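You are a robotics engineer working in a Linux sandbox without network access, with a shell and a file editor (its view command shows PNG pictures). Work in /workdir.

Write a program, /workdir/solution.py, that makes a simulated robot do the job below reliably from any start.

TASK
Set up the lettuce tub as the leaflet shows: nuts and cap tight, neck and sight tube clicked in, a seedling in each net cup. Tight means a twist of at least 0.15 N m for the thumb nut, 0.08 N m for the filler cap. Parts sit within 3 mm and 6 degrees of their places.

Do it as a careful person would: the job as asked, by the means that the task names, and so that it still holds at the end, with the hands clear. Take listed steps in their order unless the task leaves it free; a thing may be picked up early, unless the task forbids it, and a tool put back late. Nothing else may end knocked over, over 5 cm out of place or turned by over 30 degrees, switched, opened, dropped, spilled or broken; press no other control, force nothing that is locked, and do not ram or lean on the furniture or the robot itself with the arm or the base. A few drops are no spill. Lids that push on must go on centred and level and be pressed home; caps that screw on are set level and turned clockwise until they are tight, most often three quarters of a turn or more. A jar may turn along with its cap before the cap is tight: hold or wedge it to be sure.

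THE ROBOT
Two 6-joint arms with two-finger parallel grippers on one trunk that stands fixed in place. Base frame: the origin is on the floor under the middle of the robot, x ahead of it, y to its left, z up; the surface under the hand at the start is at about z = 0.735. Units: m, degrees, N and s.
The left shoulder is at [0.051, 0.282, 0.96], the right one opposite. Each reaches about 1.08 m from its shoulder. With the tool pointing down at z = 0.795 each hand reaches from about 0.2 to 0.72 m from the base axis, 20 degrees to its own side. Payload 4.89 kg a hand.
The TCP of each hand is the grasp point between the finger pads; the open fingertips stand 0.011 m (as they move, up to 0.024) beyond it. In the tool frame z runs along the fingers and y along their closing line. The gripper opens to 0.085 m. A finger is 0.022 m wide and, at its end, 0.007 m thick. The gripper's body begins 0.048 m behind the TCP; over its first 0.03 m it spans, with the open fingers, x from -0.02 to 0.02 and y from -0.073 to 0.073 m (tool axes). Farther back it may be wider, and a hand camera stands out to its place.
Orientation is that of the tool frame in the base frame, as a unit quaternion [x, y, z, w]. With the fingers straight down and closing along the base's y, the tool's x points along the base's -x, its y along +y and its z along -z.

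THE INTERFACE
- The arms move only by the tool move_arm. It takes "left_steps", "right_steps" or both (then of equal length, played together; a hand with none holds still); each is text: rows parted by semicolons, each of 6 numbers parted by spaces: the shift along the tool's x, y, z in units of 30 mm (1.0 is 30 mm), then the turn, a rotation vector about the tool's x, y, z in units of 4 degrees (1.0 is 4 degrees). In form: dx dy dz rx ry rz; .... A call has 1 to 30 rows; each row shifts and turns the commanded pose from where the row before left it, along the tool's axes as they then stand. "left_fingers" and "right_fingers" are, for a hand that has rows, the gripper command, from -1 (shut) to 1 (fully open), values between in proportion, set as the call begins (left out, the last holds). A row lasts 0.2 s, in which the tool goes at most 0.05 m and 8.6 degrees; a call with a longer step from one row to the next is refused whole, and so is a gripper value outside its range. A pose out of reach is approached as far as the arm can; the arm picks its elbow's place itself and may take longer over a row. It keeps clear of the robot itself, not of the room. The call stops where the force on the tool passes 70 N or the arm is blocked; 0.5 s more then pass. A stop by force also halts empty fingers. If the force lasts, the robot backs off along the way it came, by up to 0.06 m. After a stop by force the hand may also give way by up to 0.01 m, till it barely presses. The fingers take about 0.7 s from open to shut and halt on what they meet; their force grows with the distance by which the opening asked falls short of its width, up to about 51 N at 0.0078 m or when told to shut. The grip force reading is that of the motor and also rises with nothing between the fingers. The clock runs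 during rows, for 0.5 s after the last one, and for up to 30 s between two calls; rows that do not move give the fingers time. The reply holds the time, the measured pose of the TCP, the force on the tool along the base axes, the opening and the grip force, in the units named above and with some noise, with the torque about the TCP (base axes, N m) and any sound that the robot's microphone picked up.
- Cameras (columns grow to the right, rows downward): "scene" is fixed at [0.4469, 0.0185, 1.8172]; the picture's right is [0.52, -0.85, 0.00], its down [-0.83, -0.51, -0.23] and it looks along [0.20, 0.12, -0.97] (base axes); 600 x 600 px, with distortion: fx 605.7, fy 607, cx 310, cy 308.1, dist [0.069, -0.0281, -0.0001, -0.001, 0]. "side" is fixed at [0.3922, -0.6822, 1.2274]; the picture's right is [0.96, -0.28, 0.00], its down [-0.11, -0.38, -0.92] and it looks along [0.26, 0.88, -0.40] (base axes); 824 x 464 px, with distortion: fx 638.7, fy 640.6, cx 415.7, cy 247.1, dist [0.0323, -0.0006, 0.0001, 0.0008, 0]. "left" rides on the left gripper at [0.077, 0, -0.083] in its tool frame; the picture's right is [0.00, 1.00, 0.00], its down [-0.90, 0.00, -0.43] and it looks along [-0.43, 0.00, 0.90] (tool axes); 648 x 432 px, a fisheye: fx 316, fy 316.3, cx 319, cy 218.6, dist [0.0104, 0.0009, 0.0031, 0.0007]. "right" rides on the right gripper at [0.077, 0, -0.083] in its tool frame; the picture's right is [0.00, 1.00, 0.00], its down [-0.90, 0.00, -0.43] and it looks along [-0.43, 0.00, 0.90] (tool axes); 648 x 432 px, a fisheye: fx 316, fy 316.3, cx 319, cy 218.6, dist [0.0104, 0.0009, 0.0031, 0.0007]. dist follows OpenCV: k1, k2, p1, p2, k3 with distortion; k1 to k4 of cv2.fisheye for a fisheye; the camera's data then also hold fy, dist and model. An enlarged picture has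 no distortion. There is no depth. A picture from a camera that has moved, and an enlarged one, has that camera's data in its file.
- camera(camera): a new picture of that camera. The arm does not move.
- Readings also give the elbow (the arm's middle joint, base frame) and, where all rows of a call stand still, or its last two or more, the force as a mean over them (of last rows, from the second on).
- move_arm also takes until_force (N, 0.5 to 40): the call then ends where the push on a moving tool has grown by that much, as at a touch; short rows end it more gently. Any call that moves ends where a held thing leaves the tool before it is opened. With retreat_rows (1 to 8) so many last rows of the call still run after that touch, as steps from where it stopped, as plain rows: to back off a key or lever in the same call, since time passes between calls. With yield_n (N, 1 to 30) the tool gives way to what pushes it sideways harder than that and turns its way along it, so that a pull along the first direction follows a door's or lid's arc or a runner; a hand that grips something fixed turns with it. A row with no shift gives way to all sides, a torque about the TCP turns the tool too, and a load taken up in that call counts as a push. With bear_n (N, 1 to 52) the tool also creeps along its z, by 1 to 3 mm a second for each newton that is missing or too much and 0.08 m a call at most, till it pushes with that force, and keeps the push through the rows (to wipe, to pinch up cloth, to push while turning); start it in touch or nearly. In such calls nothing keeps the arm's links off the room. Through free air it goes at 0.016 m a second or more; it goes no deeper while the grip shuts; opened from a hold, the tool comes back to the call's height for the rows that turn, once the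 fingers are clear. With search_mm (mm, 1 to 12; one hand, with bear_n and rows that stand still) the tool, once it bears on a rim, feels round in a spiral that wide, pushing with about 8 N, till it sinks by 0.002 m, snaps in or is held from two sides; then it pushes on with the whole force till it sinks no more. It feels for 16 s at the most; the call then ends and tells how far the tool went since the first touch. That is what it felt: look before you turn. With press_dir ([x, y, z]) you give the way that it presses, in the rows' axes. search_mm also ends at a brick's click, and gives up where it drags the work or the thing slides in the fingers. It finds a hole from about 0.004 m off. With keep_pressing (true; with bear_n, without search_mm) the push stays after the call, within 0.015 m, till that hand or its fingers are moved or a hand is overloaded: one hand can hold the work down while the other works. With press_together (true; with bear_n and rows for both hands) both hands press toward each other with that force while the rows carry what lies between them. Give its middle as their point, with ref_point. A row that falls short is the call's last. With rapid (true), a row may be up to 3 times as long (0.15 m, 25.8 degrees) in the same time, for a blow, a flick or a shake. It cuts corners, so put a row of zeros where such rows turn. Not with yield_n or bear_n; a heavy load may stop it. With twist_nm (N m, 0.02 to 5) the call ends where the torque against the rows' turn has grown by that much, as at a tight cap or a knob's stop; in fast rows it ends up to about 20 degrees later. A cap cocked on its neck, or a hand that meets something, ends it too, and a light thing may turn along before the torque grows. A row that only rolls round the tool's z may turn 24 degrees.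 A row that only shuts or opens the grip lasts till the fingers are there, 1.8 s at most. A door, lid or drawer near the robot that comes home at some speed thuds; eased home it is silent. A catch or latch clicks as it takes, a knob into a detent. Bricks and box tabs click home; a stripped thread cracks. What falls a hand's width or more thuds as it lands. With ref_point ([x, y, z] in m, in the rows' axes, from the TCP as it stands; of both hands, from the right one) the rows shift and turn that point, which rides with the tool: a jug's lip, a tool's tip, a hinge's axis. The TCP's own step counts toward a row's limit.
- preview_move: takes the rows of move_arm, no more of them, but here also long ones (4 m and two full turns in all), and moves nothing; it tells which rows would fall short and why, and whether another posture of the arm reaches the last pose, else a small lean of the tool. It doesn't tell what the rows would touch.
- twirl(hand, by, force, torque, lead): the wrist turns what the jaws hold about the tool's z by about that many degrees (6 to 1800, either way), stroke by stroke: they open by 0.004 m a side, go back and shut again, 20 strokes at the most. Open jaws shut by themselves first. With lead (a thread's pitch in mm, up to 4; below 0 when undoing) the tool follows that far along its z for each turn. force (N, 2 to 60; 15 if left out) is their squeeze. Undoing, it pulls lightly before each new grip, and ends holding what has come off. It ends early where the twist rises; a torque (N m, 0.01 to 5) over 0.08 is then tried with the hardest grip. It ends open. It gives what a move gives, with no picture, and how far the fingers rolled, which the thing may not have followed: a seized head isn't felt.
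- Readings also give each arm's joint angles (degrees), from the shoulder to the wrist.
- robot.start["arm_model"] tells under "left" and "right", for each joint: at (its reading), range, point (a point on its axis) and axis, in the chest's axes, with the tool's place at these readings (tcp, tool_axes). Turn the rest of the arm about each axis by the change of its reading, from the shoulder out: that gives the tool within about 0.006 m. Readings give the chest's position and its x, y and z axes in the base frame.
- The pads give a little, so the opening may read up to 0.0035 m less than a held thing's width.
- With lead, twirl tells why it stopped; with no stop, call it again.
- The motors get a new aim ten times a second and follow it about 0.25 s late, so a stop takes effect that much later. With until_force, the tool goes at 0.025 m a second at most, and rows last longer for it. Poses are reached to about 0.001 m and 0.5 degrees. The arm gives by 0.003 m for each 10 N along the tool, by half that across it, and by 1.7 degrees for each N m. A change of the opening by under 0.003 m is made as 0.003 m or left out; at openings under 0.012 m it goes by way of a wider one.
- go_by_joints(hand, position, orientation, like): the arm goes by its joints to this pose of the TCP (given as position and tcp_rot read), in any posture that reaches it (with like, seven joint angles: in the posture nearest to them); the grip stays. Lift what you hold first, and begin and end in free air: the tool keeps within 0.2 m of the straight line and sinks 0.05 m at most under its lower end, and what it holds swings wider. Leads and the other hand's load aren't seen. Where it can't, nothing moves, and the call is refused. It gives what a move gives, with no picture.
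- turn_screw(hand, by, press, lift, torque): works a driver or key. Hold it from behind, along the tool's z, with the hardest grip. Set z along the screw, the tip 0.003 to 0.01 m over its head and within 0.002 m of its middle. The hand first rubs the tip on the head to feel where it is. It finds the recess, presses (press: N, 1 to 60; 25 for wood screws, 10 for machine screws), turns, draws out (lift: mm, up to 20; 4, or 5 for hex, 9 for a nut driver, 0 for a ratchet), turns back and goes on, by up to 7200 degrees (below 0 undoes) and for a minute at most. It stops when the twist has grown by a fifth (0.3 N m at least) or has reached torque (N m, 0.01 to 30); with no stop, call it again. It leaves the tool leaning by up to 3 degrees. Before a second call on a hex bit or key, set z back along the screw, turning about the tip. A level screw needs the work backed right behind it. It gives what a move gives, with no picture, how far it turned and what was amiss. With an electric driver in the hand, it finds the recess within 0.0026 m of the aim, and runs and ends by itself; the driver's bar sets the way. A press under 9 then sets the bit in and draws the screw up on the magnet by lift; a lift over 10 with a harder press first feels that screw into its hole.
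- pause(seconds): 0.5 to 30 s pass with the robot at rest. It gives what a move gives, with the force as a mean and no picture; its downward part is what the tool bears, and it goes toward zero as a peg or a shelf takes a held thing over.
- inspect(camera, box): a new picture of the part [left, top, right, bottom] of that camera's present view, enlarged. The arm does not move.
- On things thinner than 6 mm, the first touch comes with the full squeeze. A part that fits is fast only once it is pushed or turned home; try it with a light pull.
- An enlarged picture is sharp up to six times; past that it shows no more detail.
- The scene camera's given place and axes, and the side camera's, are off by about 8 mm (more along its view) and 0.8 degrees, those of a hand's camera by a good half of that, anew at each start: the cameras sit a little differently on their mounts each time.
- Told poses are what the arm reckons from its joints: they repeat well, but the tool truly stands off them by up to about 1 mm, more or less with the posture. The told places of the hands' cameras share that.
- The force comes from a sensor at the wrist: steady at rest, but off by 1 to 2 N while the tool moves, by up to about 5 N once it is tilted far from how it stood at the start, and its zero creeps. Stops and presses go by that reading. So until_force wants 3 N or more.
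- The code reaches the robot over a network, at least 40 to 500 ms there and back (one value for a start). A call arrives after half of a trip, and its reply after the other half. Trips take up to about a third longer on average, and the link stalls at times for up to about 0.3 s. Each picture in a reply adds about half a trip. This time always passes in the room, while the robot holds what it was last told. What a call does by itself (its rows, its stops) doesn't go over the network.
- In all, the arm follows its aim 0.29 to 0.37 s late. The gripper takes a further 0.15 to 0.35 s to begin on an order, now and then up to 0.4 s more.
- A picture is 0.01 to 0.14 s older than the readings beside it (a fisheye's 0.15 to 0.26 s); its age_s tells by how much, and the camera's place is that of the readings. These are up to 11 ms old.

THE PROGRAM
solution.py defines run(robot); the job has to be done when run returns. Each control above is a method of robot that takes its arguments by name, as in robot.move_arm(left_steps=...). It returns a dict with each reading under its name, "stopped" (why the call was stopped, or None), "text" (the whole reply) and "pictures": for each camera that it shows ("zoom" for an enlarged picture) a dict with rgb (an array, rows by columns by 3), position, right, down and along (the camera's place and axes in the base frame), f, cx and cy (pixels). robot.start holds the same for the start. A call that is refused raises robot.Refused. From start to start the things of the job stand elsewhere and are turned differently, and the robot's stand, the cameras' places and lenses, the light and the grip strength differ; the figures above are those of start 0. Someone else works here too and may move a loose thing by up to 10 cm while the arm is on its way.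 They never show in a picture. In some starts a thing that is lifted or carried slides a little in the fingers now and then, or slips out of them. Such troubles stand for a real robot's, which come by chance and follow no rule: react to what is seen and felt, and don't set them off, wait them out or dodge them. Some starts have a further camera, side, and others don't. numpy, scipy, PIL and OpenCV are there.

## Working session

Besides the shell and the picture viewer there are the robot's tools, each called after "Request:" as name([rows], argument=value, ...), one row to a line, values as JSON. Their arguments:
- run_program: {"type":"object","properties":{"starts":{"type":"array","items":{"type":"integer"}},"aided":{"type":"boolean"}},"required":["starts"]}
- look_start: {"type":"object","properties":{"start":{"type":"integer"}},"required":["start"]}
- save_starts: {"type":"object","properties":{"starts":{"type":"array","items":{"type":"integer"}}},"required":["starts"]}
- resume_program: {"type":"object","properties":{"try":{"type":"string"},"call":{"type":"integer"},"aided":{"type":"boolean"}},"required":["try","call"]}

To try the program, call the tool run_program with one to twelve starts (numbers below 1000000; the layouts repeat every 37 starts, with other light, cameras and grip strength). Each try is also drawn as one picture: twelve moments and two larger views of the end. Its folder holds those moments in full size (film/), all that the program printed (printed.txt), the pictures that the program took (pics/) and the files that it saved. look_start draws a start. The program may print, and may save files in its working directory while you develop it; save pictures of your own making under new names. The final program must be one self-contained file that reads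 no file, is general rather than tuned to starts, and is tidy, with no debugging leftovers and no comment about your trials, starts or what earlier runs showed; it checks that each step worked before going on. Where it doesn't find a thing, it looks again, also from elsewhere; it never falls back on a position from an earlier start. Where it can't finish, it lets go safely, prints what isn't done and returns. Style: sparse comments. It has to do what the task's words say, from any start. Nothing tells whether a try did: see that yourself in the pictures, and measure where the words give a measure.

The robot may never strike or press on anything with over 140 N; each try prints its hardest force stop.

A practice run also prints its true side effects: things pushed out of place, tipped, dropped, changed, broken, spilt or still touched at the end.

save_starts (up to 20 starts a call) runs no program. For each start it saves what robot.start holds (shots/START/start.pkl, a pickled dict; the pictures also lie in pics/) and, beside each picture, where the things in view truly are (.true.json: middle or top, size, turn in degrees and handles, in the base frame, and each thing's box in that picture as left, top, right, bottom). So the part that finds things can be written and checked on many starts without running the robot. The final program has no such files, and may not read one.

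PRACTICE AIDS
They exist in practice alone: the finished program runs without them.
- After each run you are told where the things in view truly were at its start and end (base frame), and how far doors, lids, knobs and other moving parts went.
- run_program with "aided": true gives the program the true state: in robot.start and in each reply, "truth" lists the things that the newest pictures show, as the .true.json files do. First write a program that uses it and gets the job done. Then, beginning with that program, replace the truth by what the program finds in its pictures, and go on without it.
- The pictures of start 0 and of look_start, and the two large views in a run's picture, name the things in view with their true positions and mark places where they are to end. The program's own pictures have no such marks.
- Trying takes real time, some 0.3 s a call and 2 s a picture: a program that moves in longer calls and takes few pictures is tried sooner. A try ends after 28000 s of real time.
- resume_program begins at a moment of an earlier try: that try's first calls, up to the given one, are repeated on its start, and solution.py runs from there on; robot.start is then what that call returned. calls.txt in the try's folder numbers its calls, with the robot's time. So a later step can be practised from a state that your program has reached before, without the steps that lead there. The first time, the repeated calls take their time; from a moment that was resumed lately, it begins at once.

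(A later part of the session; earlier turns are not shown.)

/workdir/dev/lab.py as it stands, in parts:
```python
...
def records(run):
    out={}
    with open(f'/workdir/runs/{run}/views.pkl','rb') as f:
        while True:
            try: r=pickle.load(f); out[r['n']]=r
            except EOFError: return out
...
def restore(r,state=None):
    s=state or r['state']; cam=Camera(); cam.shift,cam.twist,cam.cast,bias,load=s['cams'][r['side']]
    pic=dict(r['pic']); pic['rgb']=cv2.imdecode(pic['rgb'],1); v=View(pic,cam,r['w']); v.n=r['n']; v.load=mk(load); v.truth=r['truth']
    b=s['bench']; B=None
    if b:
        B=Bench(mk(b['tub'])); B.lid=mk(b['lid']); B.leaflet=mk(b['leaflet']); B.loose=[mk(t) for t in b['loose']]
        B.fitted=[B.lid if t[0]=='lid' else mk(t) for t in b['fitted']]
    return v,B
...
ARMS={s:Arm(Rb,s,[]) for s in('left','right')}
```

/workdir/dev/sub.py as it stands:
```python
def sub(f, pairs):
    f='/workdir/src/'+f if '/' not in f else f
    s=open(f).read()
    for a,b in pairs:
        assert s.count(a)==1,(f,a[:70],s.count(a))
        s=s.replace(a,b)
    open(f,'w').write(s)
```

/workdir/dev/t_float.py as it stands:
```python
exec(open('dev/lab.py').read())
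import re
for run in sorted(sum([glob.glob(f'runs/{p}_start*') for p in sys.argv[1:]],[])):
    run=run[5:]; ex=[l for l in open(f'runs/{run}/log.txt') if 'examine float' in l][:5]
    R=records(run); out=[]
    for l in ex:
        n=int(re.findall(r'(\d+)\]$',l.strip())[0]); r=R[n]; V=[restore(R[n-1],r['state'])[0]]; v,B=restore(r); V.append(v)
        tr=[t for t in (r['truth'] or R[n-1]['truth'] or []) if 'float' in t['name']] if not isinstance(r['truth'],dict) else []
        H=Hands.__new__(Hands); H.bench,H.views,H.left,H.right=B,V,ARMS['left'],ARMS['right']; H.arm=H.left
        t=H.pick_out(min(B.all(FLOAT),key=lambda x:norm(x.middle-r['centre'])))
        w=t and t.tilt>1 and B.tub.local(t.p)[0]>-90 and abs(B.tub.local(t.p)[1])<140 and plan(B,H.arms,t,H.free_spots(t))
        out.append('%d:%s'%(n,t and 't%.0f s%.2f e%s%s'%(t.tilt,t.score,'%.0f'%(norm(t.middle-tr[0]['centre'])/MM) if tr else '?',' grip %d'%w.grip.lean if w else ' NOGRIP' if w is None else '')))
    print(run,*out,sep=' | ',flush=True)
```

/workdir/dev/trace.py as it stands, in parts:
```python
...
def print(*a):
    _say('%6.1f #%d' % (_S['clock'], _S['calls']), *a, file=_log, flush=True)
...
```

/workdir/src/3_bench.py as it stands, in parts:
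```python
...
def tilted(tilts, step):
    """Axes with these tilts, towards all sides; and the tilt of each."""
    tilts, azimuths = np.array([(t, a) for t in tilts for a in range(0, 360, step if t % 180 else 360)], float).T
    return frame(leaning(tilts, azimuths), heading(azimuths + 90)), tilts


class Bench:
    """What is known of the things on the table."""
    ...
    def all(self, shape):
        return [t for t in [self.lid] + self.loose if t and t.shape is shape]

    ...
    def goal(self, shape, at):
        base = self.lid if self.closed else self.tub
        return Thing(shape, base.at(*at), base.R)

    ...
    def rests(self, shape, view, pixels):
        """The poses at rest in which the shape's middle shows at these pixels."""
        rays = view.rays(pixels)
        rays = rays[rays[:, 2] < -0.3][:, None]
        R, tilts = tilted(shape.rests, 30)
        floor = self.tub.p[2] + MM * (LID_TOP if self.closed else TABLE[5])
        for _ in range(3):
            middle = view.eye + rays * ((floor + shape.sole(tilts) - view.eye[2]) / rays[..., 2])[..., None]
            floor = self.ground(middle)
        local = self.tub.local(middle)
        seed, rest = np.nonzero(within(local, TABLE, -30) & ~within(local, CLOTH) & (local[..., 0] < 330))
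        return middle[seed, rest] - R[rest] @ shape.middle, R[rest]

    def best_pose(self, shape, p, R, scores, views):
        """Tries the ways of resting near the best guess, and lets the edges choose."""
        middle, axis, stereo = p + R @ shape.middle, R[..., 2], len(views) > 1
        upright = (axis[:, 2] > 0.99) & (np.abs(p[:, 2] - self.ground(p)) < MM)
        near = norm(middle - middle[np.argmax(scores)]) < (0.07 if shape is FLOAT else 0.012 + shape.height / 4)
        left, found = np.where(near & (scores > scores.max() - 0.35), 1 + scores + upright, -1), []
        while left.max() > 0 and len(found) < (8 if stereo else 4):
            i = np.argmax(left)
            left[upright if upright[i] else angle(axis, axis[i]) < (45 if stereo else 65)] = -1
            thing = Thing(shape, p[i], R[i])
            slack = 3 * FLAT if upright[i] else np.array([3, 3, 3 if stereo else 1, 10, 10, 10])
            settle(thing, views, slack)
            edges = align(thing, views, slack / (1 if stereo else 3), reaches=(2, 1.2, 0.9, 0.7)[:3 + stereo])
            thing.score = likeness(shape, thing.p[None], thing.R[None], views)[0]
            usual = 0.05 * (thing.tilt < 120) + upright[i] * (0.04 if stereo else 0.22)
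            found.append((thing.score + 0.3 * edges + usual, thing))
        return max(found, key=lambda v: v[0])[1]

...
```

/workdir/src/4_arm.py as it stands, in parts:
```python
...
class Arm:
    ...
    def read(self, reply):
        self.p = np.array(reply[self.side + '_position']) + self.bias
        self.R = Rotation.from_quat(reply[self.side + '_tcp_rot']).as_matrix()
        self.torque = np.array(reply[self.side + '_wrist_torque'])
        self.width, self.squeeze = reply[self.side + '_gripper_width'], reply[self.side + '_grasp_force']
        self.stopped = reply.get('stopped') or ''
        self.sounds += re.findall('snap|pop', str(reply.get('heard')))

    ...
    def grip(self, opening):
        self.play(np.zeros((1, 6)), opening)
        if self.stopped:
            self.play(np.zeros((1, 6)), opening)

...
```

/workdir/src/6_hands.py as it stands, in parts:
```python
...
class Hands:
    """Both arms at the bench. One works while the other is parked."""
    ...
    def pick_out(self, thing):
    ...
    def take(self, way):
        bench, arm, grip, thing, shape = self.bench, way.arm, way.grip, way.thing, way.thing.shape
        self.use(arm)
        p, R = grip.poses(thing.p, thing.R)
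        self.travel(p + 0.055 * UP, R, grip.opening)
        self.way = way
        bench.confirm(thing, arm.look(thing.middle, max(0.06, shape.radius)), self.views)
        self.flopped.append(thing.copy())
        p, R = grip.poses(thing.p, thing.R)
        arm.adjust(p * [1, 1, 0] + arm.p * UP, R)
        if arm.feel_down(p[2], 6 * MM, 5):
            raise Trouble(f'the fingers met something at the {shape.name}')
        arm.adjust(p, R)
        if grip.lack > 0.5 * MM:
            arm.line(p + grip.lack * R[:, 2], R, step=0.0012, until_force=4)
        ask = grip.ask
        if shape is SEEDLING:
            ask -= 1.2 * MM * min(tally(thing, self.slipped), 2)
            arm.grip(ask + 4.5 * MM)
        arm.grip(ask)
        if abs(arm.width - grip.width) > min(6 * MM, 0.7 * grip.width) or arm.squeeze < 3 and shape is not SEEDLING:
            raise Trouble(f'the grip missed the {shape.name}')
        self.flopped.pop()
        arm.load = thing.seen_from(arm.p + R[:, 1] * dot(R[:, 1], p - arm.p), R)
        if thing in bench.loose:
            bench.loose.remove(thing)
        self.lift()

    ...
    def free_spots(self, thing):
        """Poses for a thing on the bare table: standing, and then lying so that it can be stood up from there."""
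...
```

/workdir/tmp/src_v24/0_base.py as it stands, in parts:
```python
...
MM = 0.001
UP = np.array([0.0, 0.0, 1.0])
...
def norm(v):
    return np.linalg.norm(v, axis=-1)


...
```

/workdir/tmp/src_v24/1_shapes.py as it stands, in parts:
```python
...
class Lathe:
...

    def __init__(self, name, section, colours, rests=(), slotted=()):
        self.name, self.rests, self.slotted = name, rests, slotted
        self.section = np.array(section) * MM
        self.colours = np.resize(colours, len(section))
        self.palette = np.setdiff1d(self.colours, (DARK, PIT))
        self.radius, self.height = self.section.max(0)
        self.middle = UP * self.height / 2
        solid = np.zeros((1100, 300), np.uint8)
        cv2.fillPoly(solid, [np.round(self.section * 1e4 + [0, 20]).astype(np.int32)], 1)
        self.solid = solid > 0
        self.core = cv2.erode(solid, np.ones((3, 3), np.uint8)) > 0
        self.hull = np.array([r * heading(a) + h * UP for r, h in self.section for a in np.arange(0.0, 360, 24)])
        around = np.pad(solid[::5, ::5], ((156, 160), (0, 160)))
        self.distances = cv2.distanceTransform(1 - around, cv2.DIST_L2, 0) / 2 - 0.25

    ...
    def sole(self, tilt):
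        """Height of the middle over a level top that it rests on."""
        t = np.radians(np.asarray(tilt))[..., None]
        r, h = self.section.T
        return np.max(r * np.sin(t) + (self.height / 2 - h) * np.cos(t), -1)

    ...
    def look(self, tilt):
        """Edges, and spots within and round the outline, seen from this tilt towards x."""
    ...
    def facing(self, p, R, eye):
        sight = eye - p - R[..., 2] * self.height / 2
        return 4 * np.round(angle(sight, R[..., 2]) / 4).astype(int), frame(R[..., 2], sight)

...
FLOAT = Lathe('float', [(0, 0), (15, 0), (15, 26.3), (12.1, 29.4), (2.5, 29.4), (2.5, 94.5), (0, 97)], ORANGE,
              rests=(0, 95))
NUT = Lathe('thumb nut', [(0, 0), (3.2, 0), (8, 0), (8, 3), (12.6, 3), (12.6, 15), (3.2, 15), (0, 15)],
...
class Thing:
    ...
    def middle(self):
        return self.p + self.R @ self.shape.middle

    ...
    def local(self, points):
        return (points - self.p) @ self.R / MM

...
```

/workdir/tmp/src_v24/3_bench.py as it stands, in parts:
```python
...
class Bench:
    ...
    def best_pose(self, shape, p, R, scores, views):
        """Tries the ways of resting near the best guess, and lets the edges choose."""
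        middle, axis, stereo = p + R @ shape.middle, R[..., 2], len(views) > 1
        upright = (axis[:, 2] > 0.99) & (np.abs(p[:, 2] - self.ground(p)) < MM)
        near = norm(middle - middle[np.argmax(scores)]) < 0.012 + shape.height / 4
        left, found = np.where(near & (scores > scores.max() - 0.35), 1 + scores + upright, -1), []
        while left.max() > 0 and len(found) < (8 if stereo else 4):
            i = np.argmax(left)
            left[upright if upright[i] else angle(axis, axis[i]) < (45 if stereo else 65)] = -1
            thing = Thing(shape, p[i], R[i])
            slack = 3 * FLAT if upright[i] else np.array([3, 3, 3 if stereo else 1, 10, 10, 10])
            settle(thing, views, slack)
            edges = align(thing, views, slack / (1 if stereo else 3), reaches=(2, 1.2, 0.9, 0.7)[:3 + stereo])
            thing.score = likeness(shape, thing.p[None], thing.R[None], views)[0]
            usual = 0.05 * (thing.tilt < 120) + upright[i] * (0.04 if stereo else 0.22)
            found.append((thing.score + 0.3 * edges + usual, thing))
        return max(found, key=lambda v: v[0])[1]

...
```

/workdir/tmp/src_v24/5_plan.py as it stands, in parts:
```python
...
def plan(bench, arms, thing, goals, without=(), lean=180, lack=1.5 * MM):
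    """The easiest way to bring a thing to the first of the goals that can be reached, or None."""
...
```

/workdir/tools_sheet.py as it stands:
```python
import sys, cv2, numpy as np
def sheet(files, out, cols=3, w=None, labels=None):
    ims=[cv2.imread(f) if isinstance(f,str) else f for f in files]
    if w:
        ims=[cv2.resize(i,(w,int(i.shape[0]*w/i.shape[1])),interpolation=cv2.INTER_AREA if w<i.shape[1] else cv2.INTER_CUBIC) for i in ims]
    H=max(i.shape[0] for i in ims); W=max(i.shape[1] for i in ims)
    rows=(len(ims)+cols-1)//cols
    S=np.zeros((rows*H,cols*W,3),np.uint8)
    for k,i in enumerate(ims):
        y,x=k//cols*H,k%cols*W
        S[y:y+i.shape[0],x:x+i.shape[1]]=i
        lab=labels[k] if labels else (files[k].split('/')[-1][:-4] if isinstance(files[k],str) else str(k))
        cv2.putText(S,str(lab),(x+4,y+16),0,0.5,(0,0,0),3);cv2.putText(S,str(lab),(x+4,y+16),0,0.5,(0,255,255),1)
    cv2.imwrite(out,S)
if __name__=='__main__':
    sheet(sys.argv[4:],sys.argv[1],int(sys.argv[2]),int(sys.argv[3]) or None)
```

```bash
cd /workdir && cat > dev/t_float2.py <<'EOF'
exec(open('dev/lab.py').read())
R=records('024_start41')
_bp=Bench.best_pose
def bp(b,shape,p,R_,scores,views):
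    t=_bp(b,shape,p,R_,scores,views)
    if shape is FLOAT:
        m=p+R_@shape.middle; d=norm(m-c); ly=R_[:,2,2]<0.5; ok=ly&(d<0.012)
        print('  views',len(views),'max %.2f'%scores.max(),'lying max %.2f'%scores[ly].max(),'near true',ok.sum(),'%.2f'%(scores[ok].max() if ok.any() else 0),'->',round(t.tilt),'%.2f'%t.score,round(norm(t.middle-c)/MM))
    return t
Bench.best_pose=bp
for n in (25,33,39,47,53,59):
    r=R[n]; V=[restore(R[n-1],r['state'])[0]]; v,B=restore(r); V.append(v); c=np.array([t for t in r['truth'] if 'float' in t['name']][0]['centre'])
    H=Hands.__new__(Hands); H.bench,H.views,H.left,H.right=B,V,ARMS['left'],ARMS['right']; H.arm=H.left
    print(n,B.tub.local(c)); t=H.pick_out(min(B.all(FLOAT),key=lambda x:norm(x.middle-r['centre'])))
    if t and t.tilt>1:
        w=plan(B,H.arms,t,H.free_spots(t)); print('  plan',w and (w.grip.lean,w.grip.width,w.goal.tilt,w.cost))
EOF
python3 dev/t_float2.py
```

```text
25 [-38.38  -5.16 -52.35]
  views 1 max 0.73 lying max 0.41 near true 0 0.00 -> 0 0.82 48
  views 1 max 0.72 lying max 0.34 near true 2 0.34 -> 0 0.81 46
  views 2 max 0.77 lying max 0.39 near true 36 0.33 -> 3 0.77 53
33 [-38.38  -5.16 -52.35]
  views 1 max 0.66 lying max 0.55 near true 4 0.55 -> 92 0.87 2
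  views 1 max 0.43 lying max 0.43 near true 0 0.00 -> 96 0.32 188
  views 1 max 0.40 lying max 0.40 near true 0 0.00 -> 105 0.53 225
  views 2 max 0.21 lying max 0.16 near true 0 0.00 -> 2 0.23 48
39 [-38.38  -5.16 -52.35]
  views 1 max 0.69 lying max 0.50 near true 5 0.50 -> 92 0.92 2
  views 1 max 0.41 lying max 0.41 near true 0 0.00 -> 95 0.33 190
  views 1 max 0.42 lying max 0.42 near true 0 0.00 -> 104 0.58 220
  views 2 max 0.22 lying max 0.18 near true 0 0.00 -> 3 0.21 49
47 [-38.38  -5.16 -52.35]
  views 1 max 0.70 lying max 0.49 near true 6 0.49 -> 90 0.83 1
  views 2 max 0.18 lying max 0.18 near true 0 0.00 -> 113 0.20 60
53 [-38.38  -5.16 -52.35]
  views 1 max 0.70 lying max 0.54 near true 4 0.54 -> 92 0.87 0
  views 1 max 0.44 lying max 0.44 near true 0 0.00 -> 91 0.32 183
  views 1 max 0.39 lying max 0.39 near true 0 0.00 -> 101 0.41 216
  views 2 max 0.21 lying max 0.18 near true 0 0.00 -> 0 0.20 48
59 [-38.38  -5.16 -52.35]
  views 1 max 0.70 lying max 0.50 near true 5 0.50 -> 92 0.94 1
  views 1 max 0.40 lying max 0.40 near true 0 0.00 -> 88 0.39 226
  views 1 max 0.39 lying max 0.39 near true 0 0.00 -> 94 0.44 221
  views 2 max 0.20 lying max 0.18 near true 0 0.00 -> 0 0.22 50
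```

```bash
cd /workdir && python3 - <<'EOF'
exec(open('dev/sub.py').read())
sub('3_bench.py',[("< (0.07 if shape is FLOAT else 0.012 + shape.height / 4)\n","< 0.012 + shape.height / 4\n"),
("R, tilts = tilted(shape.rests, 30)","R, tilts = tilted(shape.rests, 10 if shape is FLOAT else 30)")])
sub('1_shapes.py',[("rests=(), slotted=()):","rests=(), slotted=(), middle=None):"),
("self.middle = UP * self.height / 2","self.middle = UP * (middle * MM if middle else self.height / 2)"),
("(self.height / 2 - h) * np.cos(t)","(self.middle[2] - h) * np.cos(t)"),
("sight = eye - p - R[..., 2] * self.height / 2","sight = eye - p - R @ self.middle"),
("              rests=(0, 95))","              rests=(0, 95), middle=18)")])
sub('6_hands.py',[("arm.look(thing.middle, max(0.06, shape.radius))","arm.look(thing.middle, max(0.06, *norm(thing.hull - thing.middle)))")])
EOF
sed -i "s/t.middle-tr\[0\]\['centre'\]/t.p+0.0485*t.axis-tr[0]['centre']/; s/'%.0f'%(norm/'%.0f'%(norm/" dev/t_float.py; sed -i "s/m=p+R_@shape.middle/m=p+R_[...,2]*0.0485/; s/norm(t.middle-c)/norm(t.p+0.0485*t.axis-c)/" dev/t_float2.py;  python3 dev/t_float2.py | head -24; python3 dev/t_float.py 020 022 023 024
```

```text
25 [-38.38  -5.16 -52.35]
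  views 1 max 0.83 lying max 0.83 near true 42 0.83 -> 90 0.92 1
  views 2 max 0.90 lying max 0.90 near true 193 0.90 -> 90 0.90 1
  plan (np.int64(-55), np.float64(0.005), np.float64(0.0), np.float64(6.419270770657418))
33 [-38.38  -5.16 -52.35]
  views 1 max 0.81 lying max 0.81 near true 43 0.81 -> 93 0.82 2
  views 1 max 0.40 lying max 0.40 near true 0 0.00 -> 92 0.41 191
  views 1 max 0.81 lying max 0.81 near true 46 0.81 -> 90 0.85 2
  views 1 max 0.38 lying max 0.38 near true 0 0.00 -> 87 0.34 226
  views 2 max 0.86 lying max 0.86 near true 181 0.86 -> 89 0.86 1
  plan (np.int64(-55), np.float64(0.005), np.float64(0.0), np.float64(6.2975551848132225))
39 [-38.38  -5.16 -52.35]
  views 1 max 0.81 lying max 0.81 near true 43 0.81 -> 92 0.83 1
  views 1 max 0.39 lying max 0.39 near true 0 0.00 -> 95 0.36 192
  views 1 max 0.76 lying max 0.74 near true 43 0.74 -> 91 0.85 1
  views 1 max 0.38 lying max 0.38 near true 0 0.00 -> 91 0.38 222
  views 2 max 0.88 lying max 0.88 near true 186 0.88 -> 90 0.88 1
  plan (np.int64(-55), np.float64(0.005), np.float64(0.0), np.float64(6.451635679245167))
47 [-38.38  -5.16 -52.35]
  views 1 max 0.74 lying max 0.74 near true 51 0.74 -> 102 0.90 6
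  views 2 max 0.79 lying max 0.79 near true 180 0.79 -> 91 0.75 0
  plan (np.int64(-55), np.float64(0.005), np.float64(0.0), np.float64(7.190334277261306))
53 [-38.38  -5.16 -52.35]
  views 1 max 0.82 lying max 0.82 near true 46 0.82 -> 92 0.82 1
020_start1 | 20:t0 s0.93 e2
020_start10 | 20:t0 s0.93 e2
020_start2 | 20:t0 s0.92 e2
020_start3 | 20:t0 s0.91 e2
020_start5 | 20:t0 s0.97 e2
020_start8 | 20:t0 s0.91 e2 | 23:t0 s0.96 e2
020_start9 | 20:t0 s0.97 e1
022_start12 | 20:t0 s0.96 e3
022_start13 | 20:t0 s0.90 e2
022_start14 | 20:t0 s0.94 e2
022_start15 | 20:t0 s0.91 e3 | 27:t90 s0.91 e2 | 30:t90 s0.90 e3 | 33:t92 s0.93 e2 | 36:t0 s0.89 e3
022_start16 | 20:t0 s0.97 e1
022_start17 | 20:t0 s0.94 e2
022_start18 | 20:t0 s0.97 e3 | 30:t0 s0.97 e3
022_start19 | 20:t0 s0.98 e2
023_start38 | 20:t0 s0.93 e3
023_start40 | 20:t0 s0.93 e2 | 27:t0 s0.98 e2
023_start42 | 20:t0 s0.97 e1
023_start49 | 20:t0 s0.94 e2
023_start51 | 20:t0 s0.98 e3
023_start53 | 20:t0 s0.98 e1
024_start37 | 20:t0 s0.97 e1 | 25:t0 s0.98 e2
024_start39 | 20:t0 s0.86 e2 | 25:t0 s0.86 e2
024_start41 | 20:t0 s0.91 e1 | 25:t90 s0.90 e1 grip -55 | 28:None | 33:t89 s0.85 e2 grip -55 | 39:t84 s0.86 e6 grip -63
024_start43 | 20:t89 s0.97 e2 | 23:t0 s0.90 e1
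024_start45 | 20:t0 s0.91 e2 | 25:t90 s0.96 e2 | 28:t89 s0.98 e2 | 31:t0 s0.95 e2
024_start47 | 20:t0 s0.90 e2 | 25:t0 s0.90 e2
```

```bash
cd /workdir && ls && wc -l src/*.py && cat build.sh && ls runs | tail -30
```

```text
__pycache__
build.sh
dev
exp
pics
runs
sh.sh
shots
solution.py
src
start0
tmp
tools_sheet.py
   68 src/0_base.py
  280 src/1_shapes.py
  235 src/2_vision.py
  284 src/3_bench.py
  138 src/4_arm.py
  134 src/5_plan.py
  370 src/6_hands.py
  204 src/7_job.py
 1713 total
#!/bin/bash
# build.sh [dev tails...]
cd /workdir; cat src/*.py "$@" > solution.py; python3 -m py_compile solution.py && wc -l solution.py
021_start5
021_start6
022_start12
022_start13
022_start14
022_start15
022_start16
022_start17
022_start18
022_start19
023_start38
023_start40
023_start42
023_start49
023_start51
023_start53
024_start37
024_start39
024_start41
024_start43
024_start45
024_start47
025_start43
026_start43
027_start43
028_start43
029_start43
030_start43
031_start43
032_start43
```

```bash
cd /workdir && cat src/0_*.py src/1_*.py
```

```text
"""Sets up the lettuce tub in the leaflet's order, with the two hand cameras as the only eyes."""
import re
from contextlib import suppress
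from copy import copy
from functools import lru_cache
from itertools import product

import cv2
import numpy as np
from scipy.ndimage import gaussian_filter1d
from scipy.spatial.transform import Rotation

MM = 0.001
UP = np.array([0.0, 0.0, 1.0])
RNG = np.random.default_rng(0)


class Trouble(Exception):
    """A step did not work."""


# ---------------------------------------------------------------- geometry

def norm(v):
    return np.linalg.norm(v, axis=-1)


def unit(v):
    return v / np.maximum(norm(v), 1e-12)[..., None]


def dot(a, b):
    return np.sum(a * b, axis=-1)


def turn(vector):
    """Rotation matrices of rotation vectors in degrees."""
    return Rotation.from_rotvec(vector, degrees=True).as_matrix()


def turn_of(matrix):
    return Rotation.from_matrix(matrix).as_rotvec(degrees=True)


def angle(a, b):
    return np.degrees(np.arctan2(norm(np.cross(a, b)), dot(a, b)))


def frame(z, x):
    """Axes with this z, and with x as near to the given one as can be."""
    z, x = np.broadcast_arrays(unit(z), x)
    y = unit(np.cross(z, x + [1e-7, 2e-7, 0]))
    return np.stack([np.cross(y, z), y, z], -1)


def heading(degrees):
    a = np.radians(degrees)
    return np.stack([np.cos(a), np.sin(a), 0 * a], -1)


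def leaning(tilt, azimuth):
    t = np.radians(tilt)
    return np.sin(t)[..., None] * heading(azimuth) + np.cos(t)[..., None] * UP


def placed(points, p, R):
    """Points given in a frame, or in each of many frames, in the base frame."""
    return points @ np.swapaxes(R, -1, -2) + p[..., None, :]


# ---------------------------------------------------------------- shapes

# In the plane of log(red / green) and log(blue / green) each colour is a wedge: its direction, its half
# width at grey, how fast it widens, and its range, which is longer in shade. Then its log(lightness).
COLOURS = {
    'black': (125, 0.07, 0, (-0.12, 0.03), (-9, -0.22)),
    'dark': (200, 9, 0, (-9, 9), (-9, -0.8)),
    'soil': (-43, 0.05, 0.08, (0.08, 0.145), (-9, -0.3)),
    'leaf': (246, 0.0, 0.3, (0.25, 9), (-9, 9)),
    'green': (208, 0.0, 0.33, (0.25, 9), (-9, 9)),
    'yellow': (272, 0.0, 0.33, (0.2, 9), (-1.3, 9)),
    'orange': (-44, 0.0, 0.35, (0.39, 9), (-1.6, 9)),
    'white': (125, 0.095, 0, (-0.11, 0.15), (-0.55, 9)),
    'blue': (133, 0.05, 0.2, (0.2, 9), (-9, 9)),
}
TABLE_HUE = (-0.157, 0, -0.05)
BLACK, DARK, SOIL, LEAF, GREEN, YELLOW, ORANGE, WHITE, BLUE, PIT = range(len(COLOURS) + 1)


def spread(weights, n):
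    """n indices, spread in proportion to the weights."""
    total = np.cumsum(weights)
    return np.searchsorted(total, (np.arange(n) + 0.5) / n * total[-1])


class Lathe:
    """A solid of revolution about its z, given by its section: radius and height in mm."""

    def __init__(self, name, section, colours, rests=(), slotted=(), middle=None):
        self.name, self.rests, self.slotted = name, rests, slotted
        self.section = np.array(section) * MM
        self.colours = np.resize(colours, len(section))
        self.palette = np.setdiff1d(self.colours, (DARK, PIT))
        self.radius, self.height = self.section.max(0)
        self.middle = UP * (middle * MM if middle else self.height / 2)
        solid = np.zeros((1100, 300), np.uint8)
        cv2.fillPoly(solid, [np.round(self.section * 1e4 + [0, 20]).astype(np.int32)], 1)
        self.solid = solid > 0
        self.core = cv2.erode(solid, np.ones((3, 3), np.uint8)) > 0
        self.hull = np.array([r * heading(a) + h * UP for r, h in self.section for a in np.arange(0.0, 360, 24)])
        around = np.pad(solid[::5, ::5], ((156, 160), (0, 160)))
        self.distances = cv2.distanceTransform(1 - around, cv2.DIST_L2, 0) / 2 - 0.25

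    def distance(self, local):
        """How far points are from the solid, in mm and up to about 80."""
        rows, columns = self.distances.shape
        return self.distances[np.clip(2 * local[..., 2] + 160.5, 0, rows - 1).astype(int),
                              np.clip(2 * norm(local[..., :2]) + 0.5, 0, columns - 1).astype(int)]

    def sole(self, tilt):
        """Height of the middle over a level top that it rests on."""
        t = np.radians(np.asarray(tilt))[..., None]
        r, h = self.section.T
        return np.max(r * np.sin(t) + (self.middle[2] - h) * np.cos(t), -1)

    def surface(self, face, along, around):
        """Points, outward normals, and tangents round and along the axis."""
        start = self.section[face]
        dr, dh = (np.roll(self.section, -1, 0) - self.section)[face].T
        out = heading(around)
        points = (start[:, 0] + along * dr)[:, None] * out + (start[:, 1] + along * dh)[:, None] * UP
        normal = unit(dh[:, None] * out - dr[:, None] * UP)
        return points, normal, np.cross(UP, out), unit(dr[:, None] * out + dh[:, None] * UP)

    def crosses(self, solid, points, rays, steps):
        trail = points[:, None] + rays[:, None] * steps[:, None]
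        r = np.clip(norm(trail[..., :2]) * 1e4 + 0.5, 0, 299).astype(int)
        h = np.clip(trail[..., 2] * 1e4 + 20.5, 0, 1099).astype(int)
        return solid[h, r].any(1)

    @lru_cache(None)
    def look(self, tilt):
        """Edges, and spots within and round the outline, seen from this tilt towards x."""
        eye = self.middle + 0.2 * leaning(tilt, 0.0)
        steps = np.geomspace(0.4 * MM, self.height + self.radius, 50)
        edges, faces = [], []
        for i, ((r, h), (r2, h2)) in enumerate(zip(self.section, np.roll(self.section, -1, 0))):
            n = int(r * 3000)
            edges += [(i, 0, 360 * k / n, 0) for k in range(n)]
            n = int(np.hypot(r2 - r, h2 - h) / (2 * MM)) + 1
            faces += [(i, (k + 0.5) / n, a + 7 * k, np.hypot(r2 - r, h2 - h) * (r + r2) / n)
                      for k in range(n) for a in range(0, 360, 15)]
            cosine = (r + (r2 - r) / (h2 - h) * (eye[2] - h)) / max(eye[0], 1e-9) if h2 > h + MM else 2
            if abs(cosine) < 1:
                edges += [(i, (k + 0.5) / n, s * np.degrees(np.arccos(cosine)), 1) for k in range(n) for s in (-1, 1)]
        face, along, around, limb = np.array(edges).T
        points, _, ring, line = self.surface(face.astype(int), along, around)
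        tangent = np.where(limb[:, None] > 0, line, ring)
        rays = unit(eye - points)
        side = unit(np.cross(tangent, rays))
        filled = [self.crosses(self.solid, points + s * 0.6 * MM * side, rays, np.r_[-steps, steps]) for s in (-1, 1)]
        outward = side * (1.0 * filled[0] - filled[1])[:, None]
        colour = np.where(self.colours == DARK, self.colours[0], self.colours)
        colour = np.where(np.roll(colour, 1) == PIT, PIT, colour)[face.astype(int)]
        outward[colour == PIT] = heading(around[colour == PIT])
        seen = ~self.crosses(self.core, points, rays, steps) & (norm(np.cross(tangent, rays)) > 0.25)
        seen &= colour != LEAF
        outward[dot(outward, (points - self.middle) * [1, 1, 0.01]) < -0.1 * MM] = 0
        rim = spread(seen * norm(outward) * norm(np.cross(tangent, rays)) + 1e-9, 36)
        outer = points[rim] + outward[rim] * np.resize([1.5 * MM, 3 * MM], (36, 1)), colour[rim]
        edges = [v[seen] for v in (points, tangent, outward, colour)]

        face, along, around, area = np.array(faces).T
        points, normal, _, _ = self.surface(face.astype(int), along, around)
        rays = unit(eye - points)
        shown = area * (np.maximum(dot(normal, rays), 0) * ~self.crosses(self.core, points, rays, steps) + 1e-6)
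        shown[np.isin(face, self.slotted)] /= 8
        colour = self.colours[face.astype(int)]
        inner = spread(shown / np.sqrt(np.bincount(colour, shown)[colour]), 48)
        return edges, (np.r_[points[inner], outer[0]], np.r_[colour[inner], outer[1]])

    def facing(self, p, R, eye):
        sight = eye - p - R @ self.middle
        return 4 * np.round(angle(sight, R[..., 2]) / 4).astype(int), frame(R[..., 2], sight)

    def edges(self, p, R, eye):
        """Points, tangents, outward directions (zero within the outline) and colours."""
        tilt, axes = self.facing(p, R, eye)
        points, tangent, outward, colour = self.look(int(tilt))[0]
        return placed(points, p, axes), tangent @ axes.T, outward @ axes.T, colour

    def spots(self, p, R, eye):
        """For many poses: 48 points that show the given colours, then 36 that do not."""
        tilt, axes = self.facing(p, R, eye)
        tilts, index = np.unique(tilt, return_inverse=True)
        points, colour = map(np.array, zip(*[self.look(int(t))[1] for t in tilts]))
        return placed(points[index], p, axes), colour[index]


def outline(half_x, half_y):
    """Points and outward normals round a rectangle given in mm."""
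    points, normals = [], []
    for side, (depth, half) in enumerate([(half_x, half_y), (half_y, half_x)] * 2):
        out, along = heading(90.0 * side), heading(90.0 * side + 90)
        for t in np.linspace(9 - half, half - 9, int(half / 3)):
            points.append(depth * out + t * along)
            normals.append(out)
    return np.array(points) * MM, np.array(normals)


def circle(x, y, radius):
    """Points and inward normals round a hole given in mm."""
    out = heading(np.linspace(0, 360, int(14 + radius), endpoint=False))
    return ([x, y, 0] + radius * out) * MM, -out


def box_distance(local, box):
    """How far points are from a box given by its ranges of x, y and z."""
    beyond = np.maximum(np.array(box[::2]) - local, local - np.array(box[1::2]))
    return norm(np.maximum(beyond, 0)) + np.minimum(beyond.max(-1), 0)


class Plate:
    """A box with its top at its own z = 0, given in mm by half its length and width and by its depth."""

    def __init__(self, name, colour, size, holes=(), lathes=(), boxes=()):
        x, y, depth = size
        self.name, self.colour, self.lathes = name, colour, lathes
        self.middle, self.radius = np.zeros(3), np.hypot(x, y) * MM
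        self.boxes = boxes or [(-x, x, -y, y, -depth, 0)]
        self.hull = np.array(list(product(np.linspace(-x, x, 9), np.linspace(-y, y, 13), (0, -depth)))) * MM
        rim, outward = outline(x, y)
        self.rim, self.outward = map(np.concatenate, zip((rim, outward), *[circle(*hole) for hole in holes]))
        inner = np.array(list(product(np.linspace(5 - x, x - 5, 7), np.linspace(5 - y, y - 5, 9), [0])))
        for *at, radius in holes:
            inner = inner[norm(inner[:, :2] - at) > radius + 3]
        gaps = np.array([(*at, 0) for *at, radius in holes if radius > 5] * 2).reshape(-1, 3)
        outer = (rim + 5 * MM * outward)[spread(np.ones(len(rim)), 36 - len(gaps))]
        self.marks = np.r_[inner[spread(np.ones(len(inner)), 48)] * MM, gaps * MM, outer]

    def distance(self, local):
        return np.min([box_distance(local, box) for box in self.boxes], 0)

    def edges(self, p, R, eye):
        sight = (eye - p) @ R
        clean = dot(sight - self.rim, self.outward) < 0
        out = self.outward[clean] @ R.T
        found = [(placed(self.rim[clean], p, R), np.cross(R[:, 2], out), out, np.full(len(out), self.colour))]
        for lathe, place in self.lathes:
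            points, tangent, outward, colour = lathe.edges(p + R @ place * MM, R, eye)
            seen = (points - p) @ R[:, 2] > -15 * MM
            found.append([v[seen] for v in (points, tangent, 0 * outward, colour)])
        return [np.concatenate(v) for v in zip(*found)]

    def spots(self, p, R, eye):
        return placed(self.marks, p, R), np.full((len(p), len(self.marks)), self.colour)


STUDS = [(0, 128), (0, -128)]
RING_AT, NECK_AT = (-52, -100), (52, -100)
CUPS_AT = list(product((46, -46), (88, 26, -36)))
THREAD = 6  # mm that a nut or the cap runs down

STUD = Lathe('stud', [(0, 0), (8.6, 0), (8.6, 30), (3.1, 30), (3.1, 45.8), (2.1, 46.8), (0, 46.8)], BLUE)
TUB = Plate('tub', BLUE, (85.05, 139.8, 71), lathes=[(STUD, (*at, -29)) for at in STUDS],
            boxes=[(-85, -80, -140, 140, -71, 1), (80, 85, -140, 140, -71, 1), (-85, 85, -140, -135, -71, 1),
                   (-85, 85, 135, 140, -71, 1), (-9, 9, 119, 137, -71, 1), (-9, 9, -137, -119, -71, 1),
                   (-3, 3, 125, 131, 0, 18), (-3, 3, -131, -125, 0, 18), (-85, 85, -140, 140, -71, -67.5)])
LID = Plate('lid', WHITE, (87, 142, 4),
            holes=[(*at, 3.5) for at in STUDS] + [(*at, 21) for at in CUPS_AT] + [(*NECK_AT, 12.1), (*RING_AT, 7.4)],
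            boxes=[(-87, 87, -142, 142, -4, 0), (-6, 6, -31, 31, 0, 24)])
LEAFLET = Plate('leaflet', WHITE, (148.5, 210, 1), boxes=[(-154, 158, -218, 218, -130, 5)])

FLOAT = Lathe('float', [(0, 0), (15, 0), (15, 26.3), (12.1, 29.4), (2.5, 29.4), (2.5, 94.5), (0, 97)], ORANGE,
              rests=(0, 95), middle=18)
NUT = Lathe('thumb nut', [(0, 0), (3.2, 0), (8, 0), (8, 3), (12.6, 3), (12.6, 15), (3.2, 15), (0, 15)],
            [PIT] + [BLACK] * 5 + [PIT] * 2, rests=(0, 20, 45, 90, 135, 180))
TUBE = Lathe('sight tube', [(5, 0), (7.2, 0), (7.2, 5.9), (11.6, 5.9), (11.6, 11.1), (9, 11.1), (9, 30.8), (9, 50.9),
                            (9, 63), (8, 64), (0, 64), (0, 58), (5, 58)], WHITE, rests=(0, 93))
NECK = Lathe('filler neck', [(9.85, 0), (11.9, 0), (11.9, 7.5), (18.1, 7.5), (18.1, 10.4), (12.85, 10.4), (12.85, 25),
                             (9.85, 25)], [GREEN] * 7 + [DARK], rests=(0, 25, 50, 110, 180))
CAP = Lathe('filler cap', [(13.3, 0), (17.4, 0), (17.4, 14.2), (16.6, 15.3), (0, 15.3), (0, 13.3), (13.3, 13.3)],
            YELLOW, rests=(0, 22, 90, 180))
CUP = Lathe('net cup', [(0, 0), (14.6, 0), (21.3, 34.4), (26, 34.4), (26, 36.9), (23.5, 36.9), (23.5, 46.4),
                        (20.4, 46.4), (19.2, 33), (13, 3), (0, 3)], BLACK, rests=(0, 20, 72, 180), slotted=(1, 8))
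SEEDLING = Lathe('seedling', [(0, 0), (12.2, 0), (17.4, 50.7), (6, 50.7), (15, 70), (8, 80), (0, 80)],
                 [SOIL] * 3 + [LEAF] * 3 + [SOIL], rests=(0, 84))
CROWN = Lathe('leaves', [(0, 58), (10, 58), (21, 70), (21, 79), (12, 84), (0, 84)], LEAF)

# what shows of a cup in the lid, and of a seedling in a cup
COLLAR = Lathe('net cup', [(20.4, 34.4), (26, 34.4), (26, 36.9), (23.5, 36.9), (23.5, 46.4), (20.4, 46.4)], DARK)
SPROUT = Lathe('seedling', [(0, 45), (16.8, 45), (17.4, 50.7), (6, 50.7), (15, 70), (8, 80), (0, 80)],
               SEEDLING.colours)
MARKS = {FLOAT: FLOAT, CUP: COLLAR, SEEDLING: SPROUT}


class Thing:
    """A shape with its place p and axes R, how well it matched a picture, and how coarse that was."""

    def __init__(self, shape, p, R):
        self.shape, self.p, self.R = shape, p, R
        self.score, self.grain = 0.0, np.inf

    @property
    def axis(self):
        return self.R[:, 2]

    @property
    def tilt(self):
        return angle(self.axis, UP)

    @property
    def middle(self):
        return self.p + self.R @ self.shape.middle

    @property
    def hull(self):
        return placed(self.shape.hull, self.p, self.R)

    def at(self, x, y, z):
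        return self.p + self.R @ [x, y, z] * MM

    def local(self, points):
        return (points - self.p) @ self.R / MM

    def distance(self, points):
        return self.shape.distance(self.local(points))

    def seen_from(self, p, R):
        return Thing(self.shape, (self.p - p) @ R, R.T @ self.R)

    def carried_by(self, p, R):
        return Thing(self.shape, p + R @ self.p, R @ self.R)

    def move_with(self, before, after):
        moved = self.seen_from(before.p, before.R).carried_by(after.p, after.R)
        self.p, self.R = moved.p, moved.R

    def overlaps(self, other):
        return norm(self.middle - other.middle) < 0.7 * (self.shape.radius + other.shape.radius)

    def meets(self, other):
        """Whether the two cannot both be where they are thought to be."""
        core = self.p + np.linspace(0.2, 0.8, 7)[:, None] * self.shape.height * self.axis
        return other.distance(core).min() < 4

    def copy(self, shape=None):
        return Thing(shape or self.shape, self.p, self.R)
```

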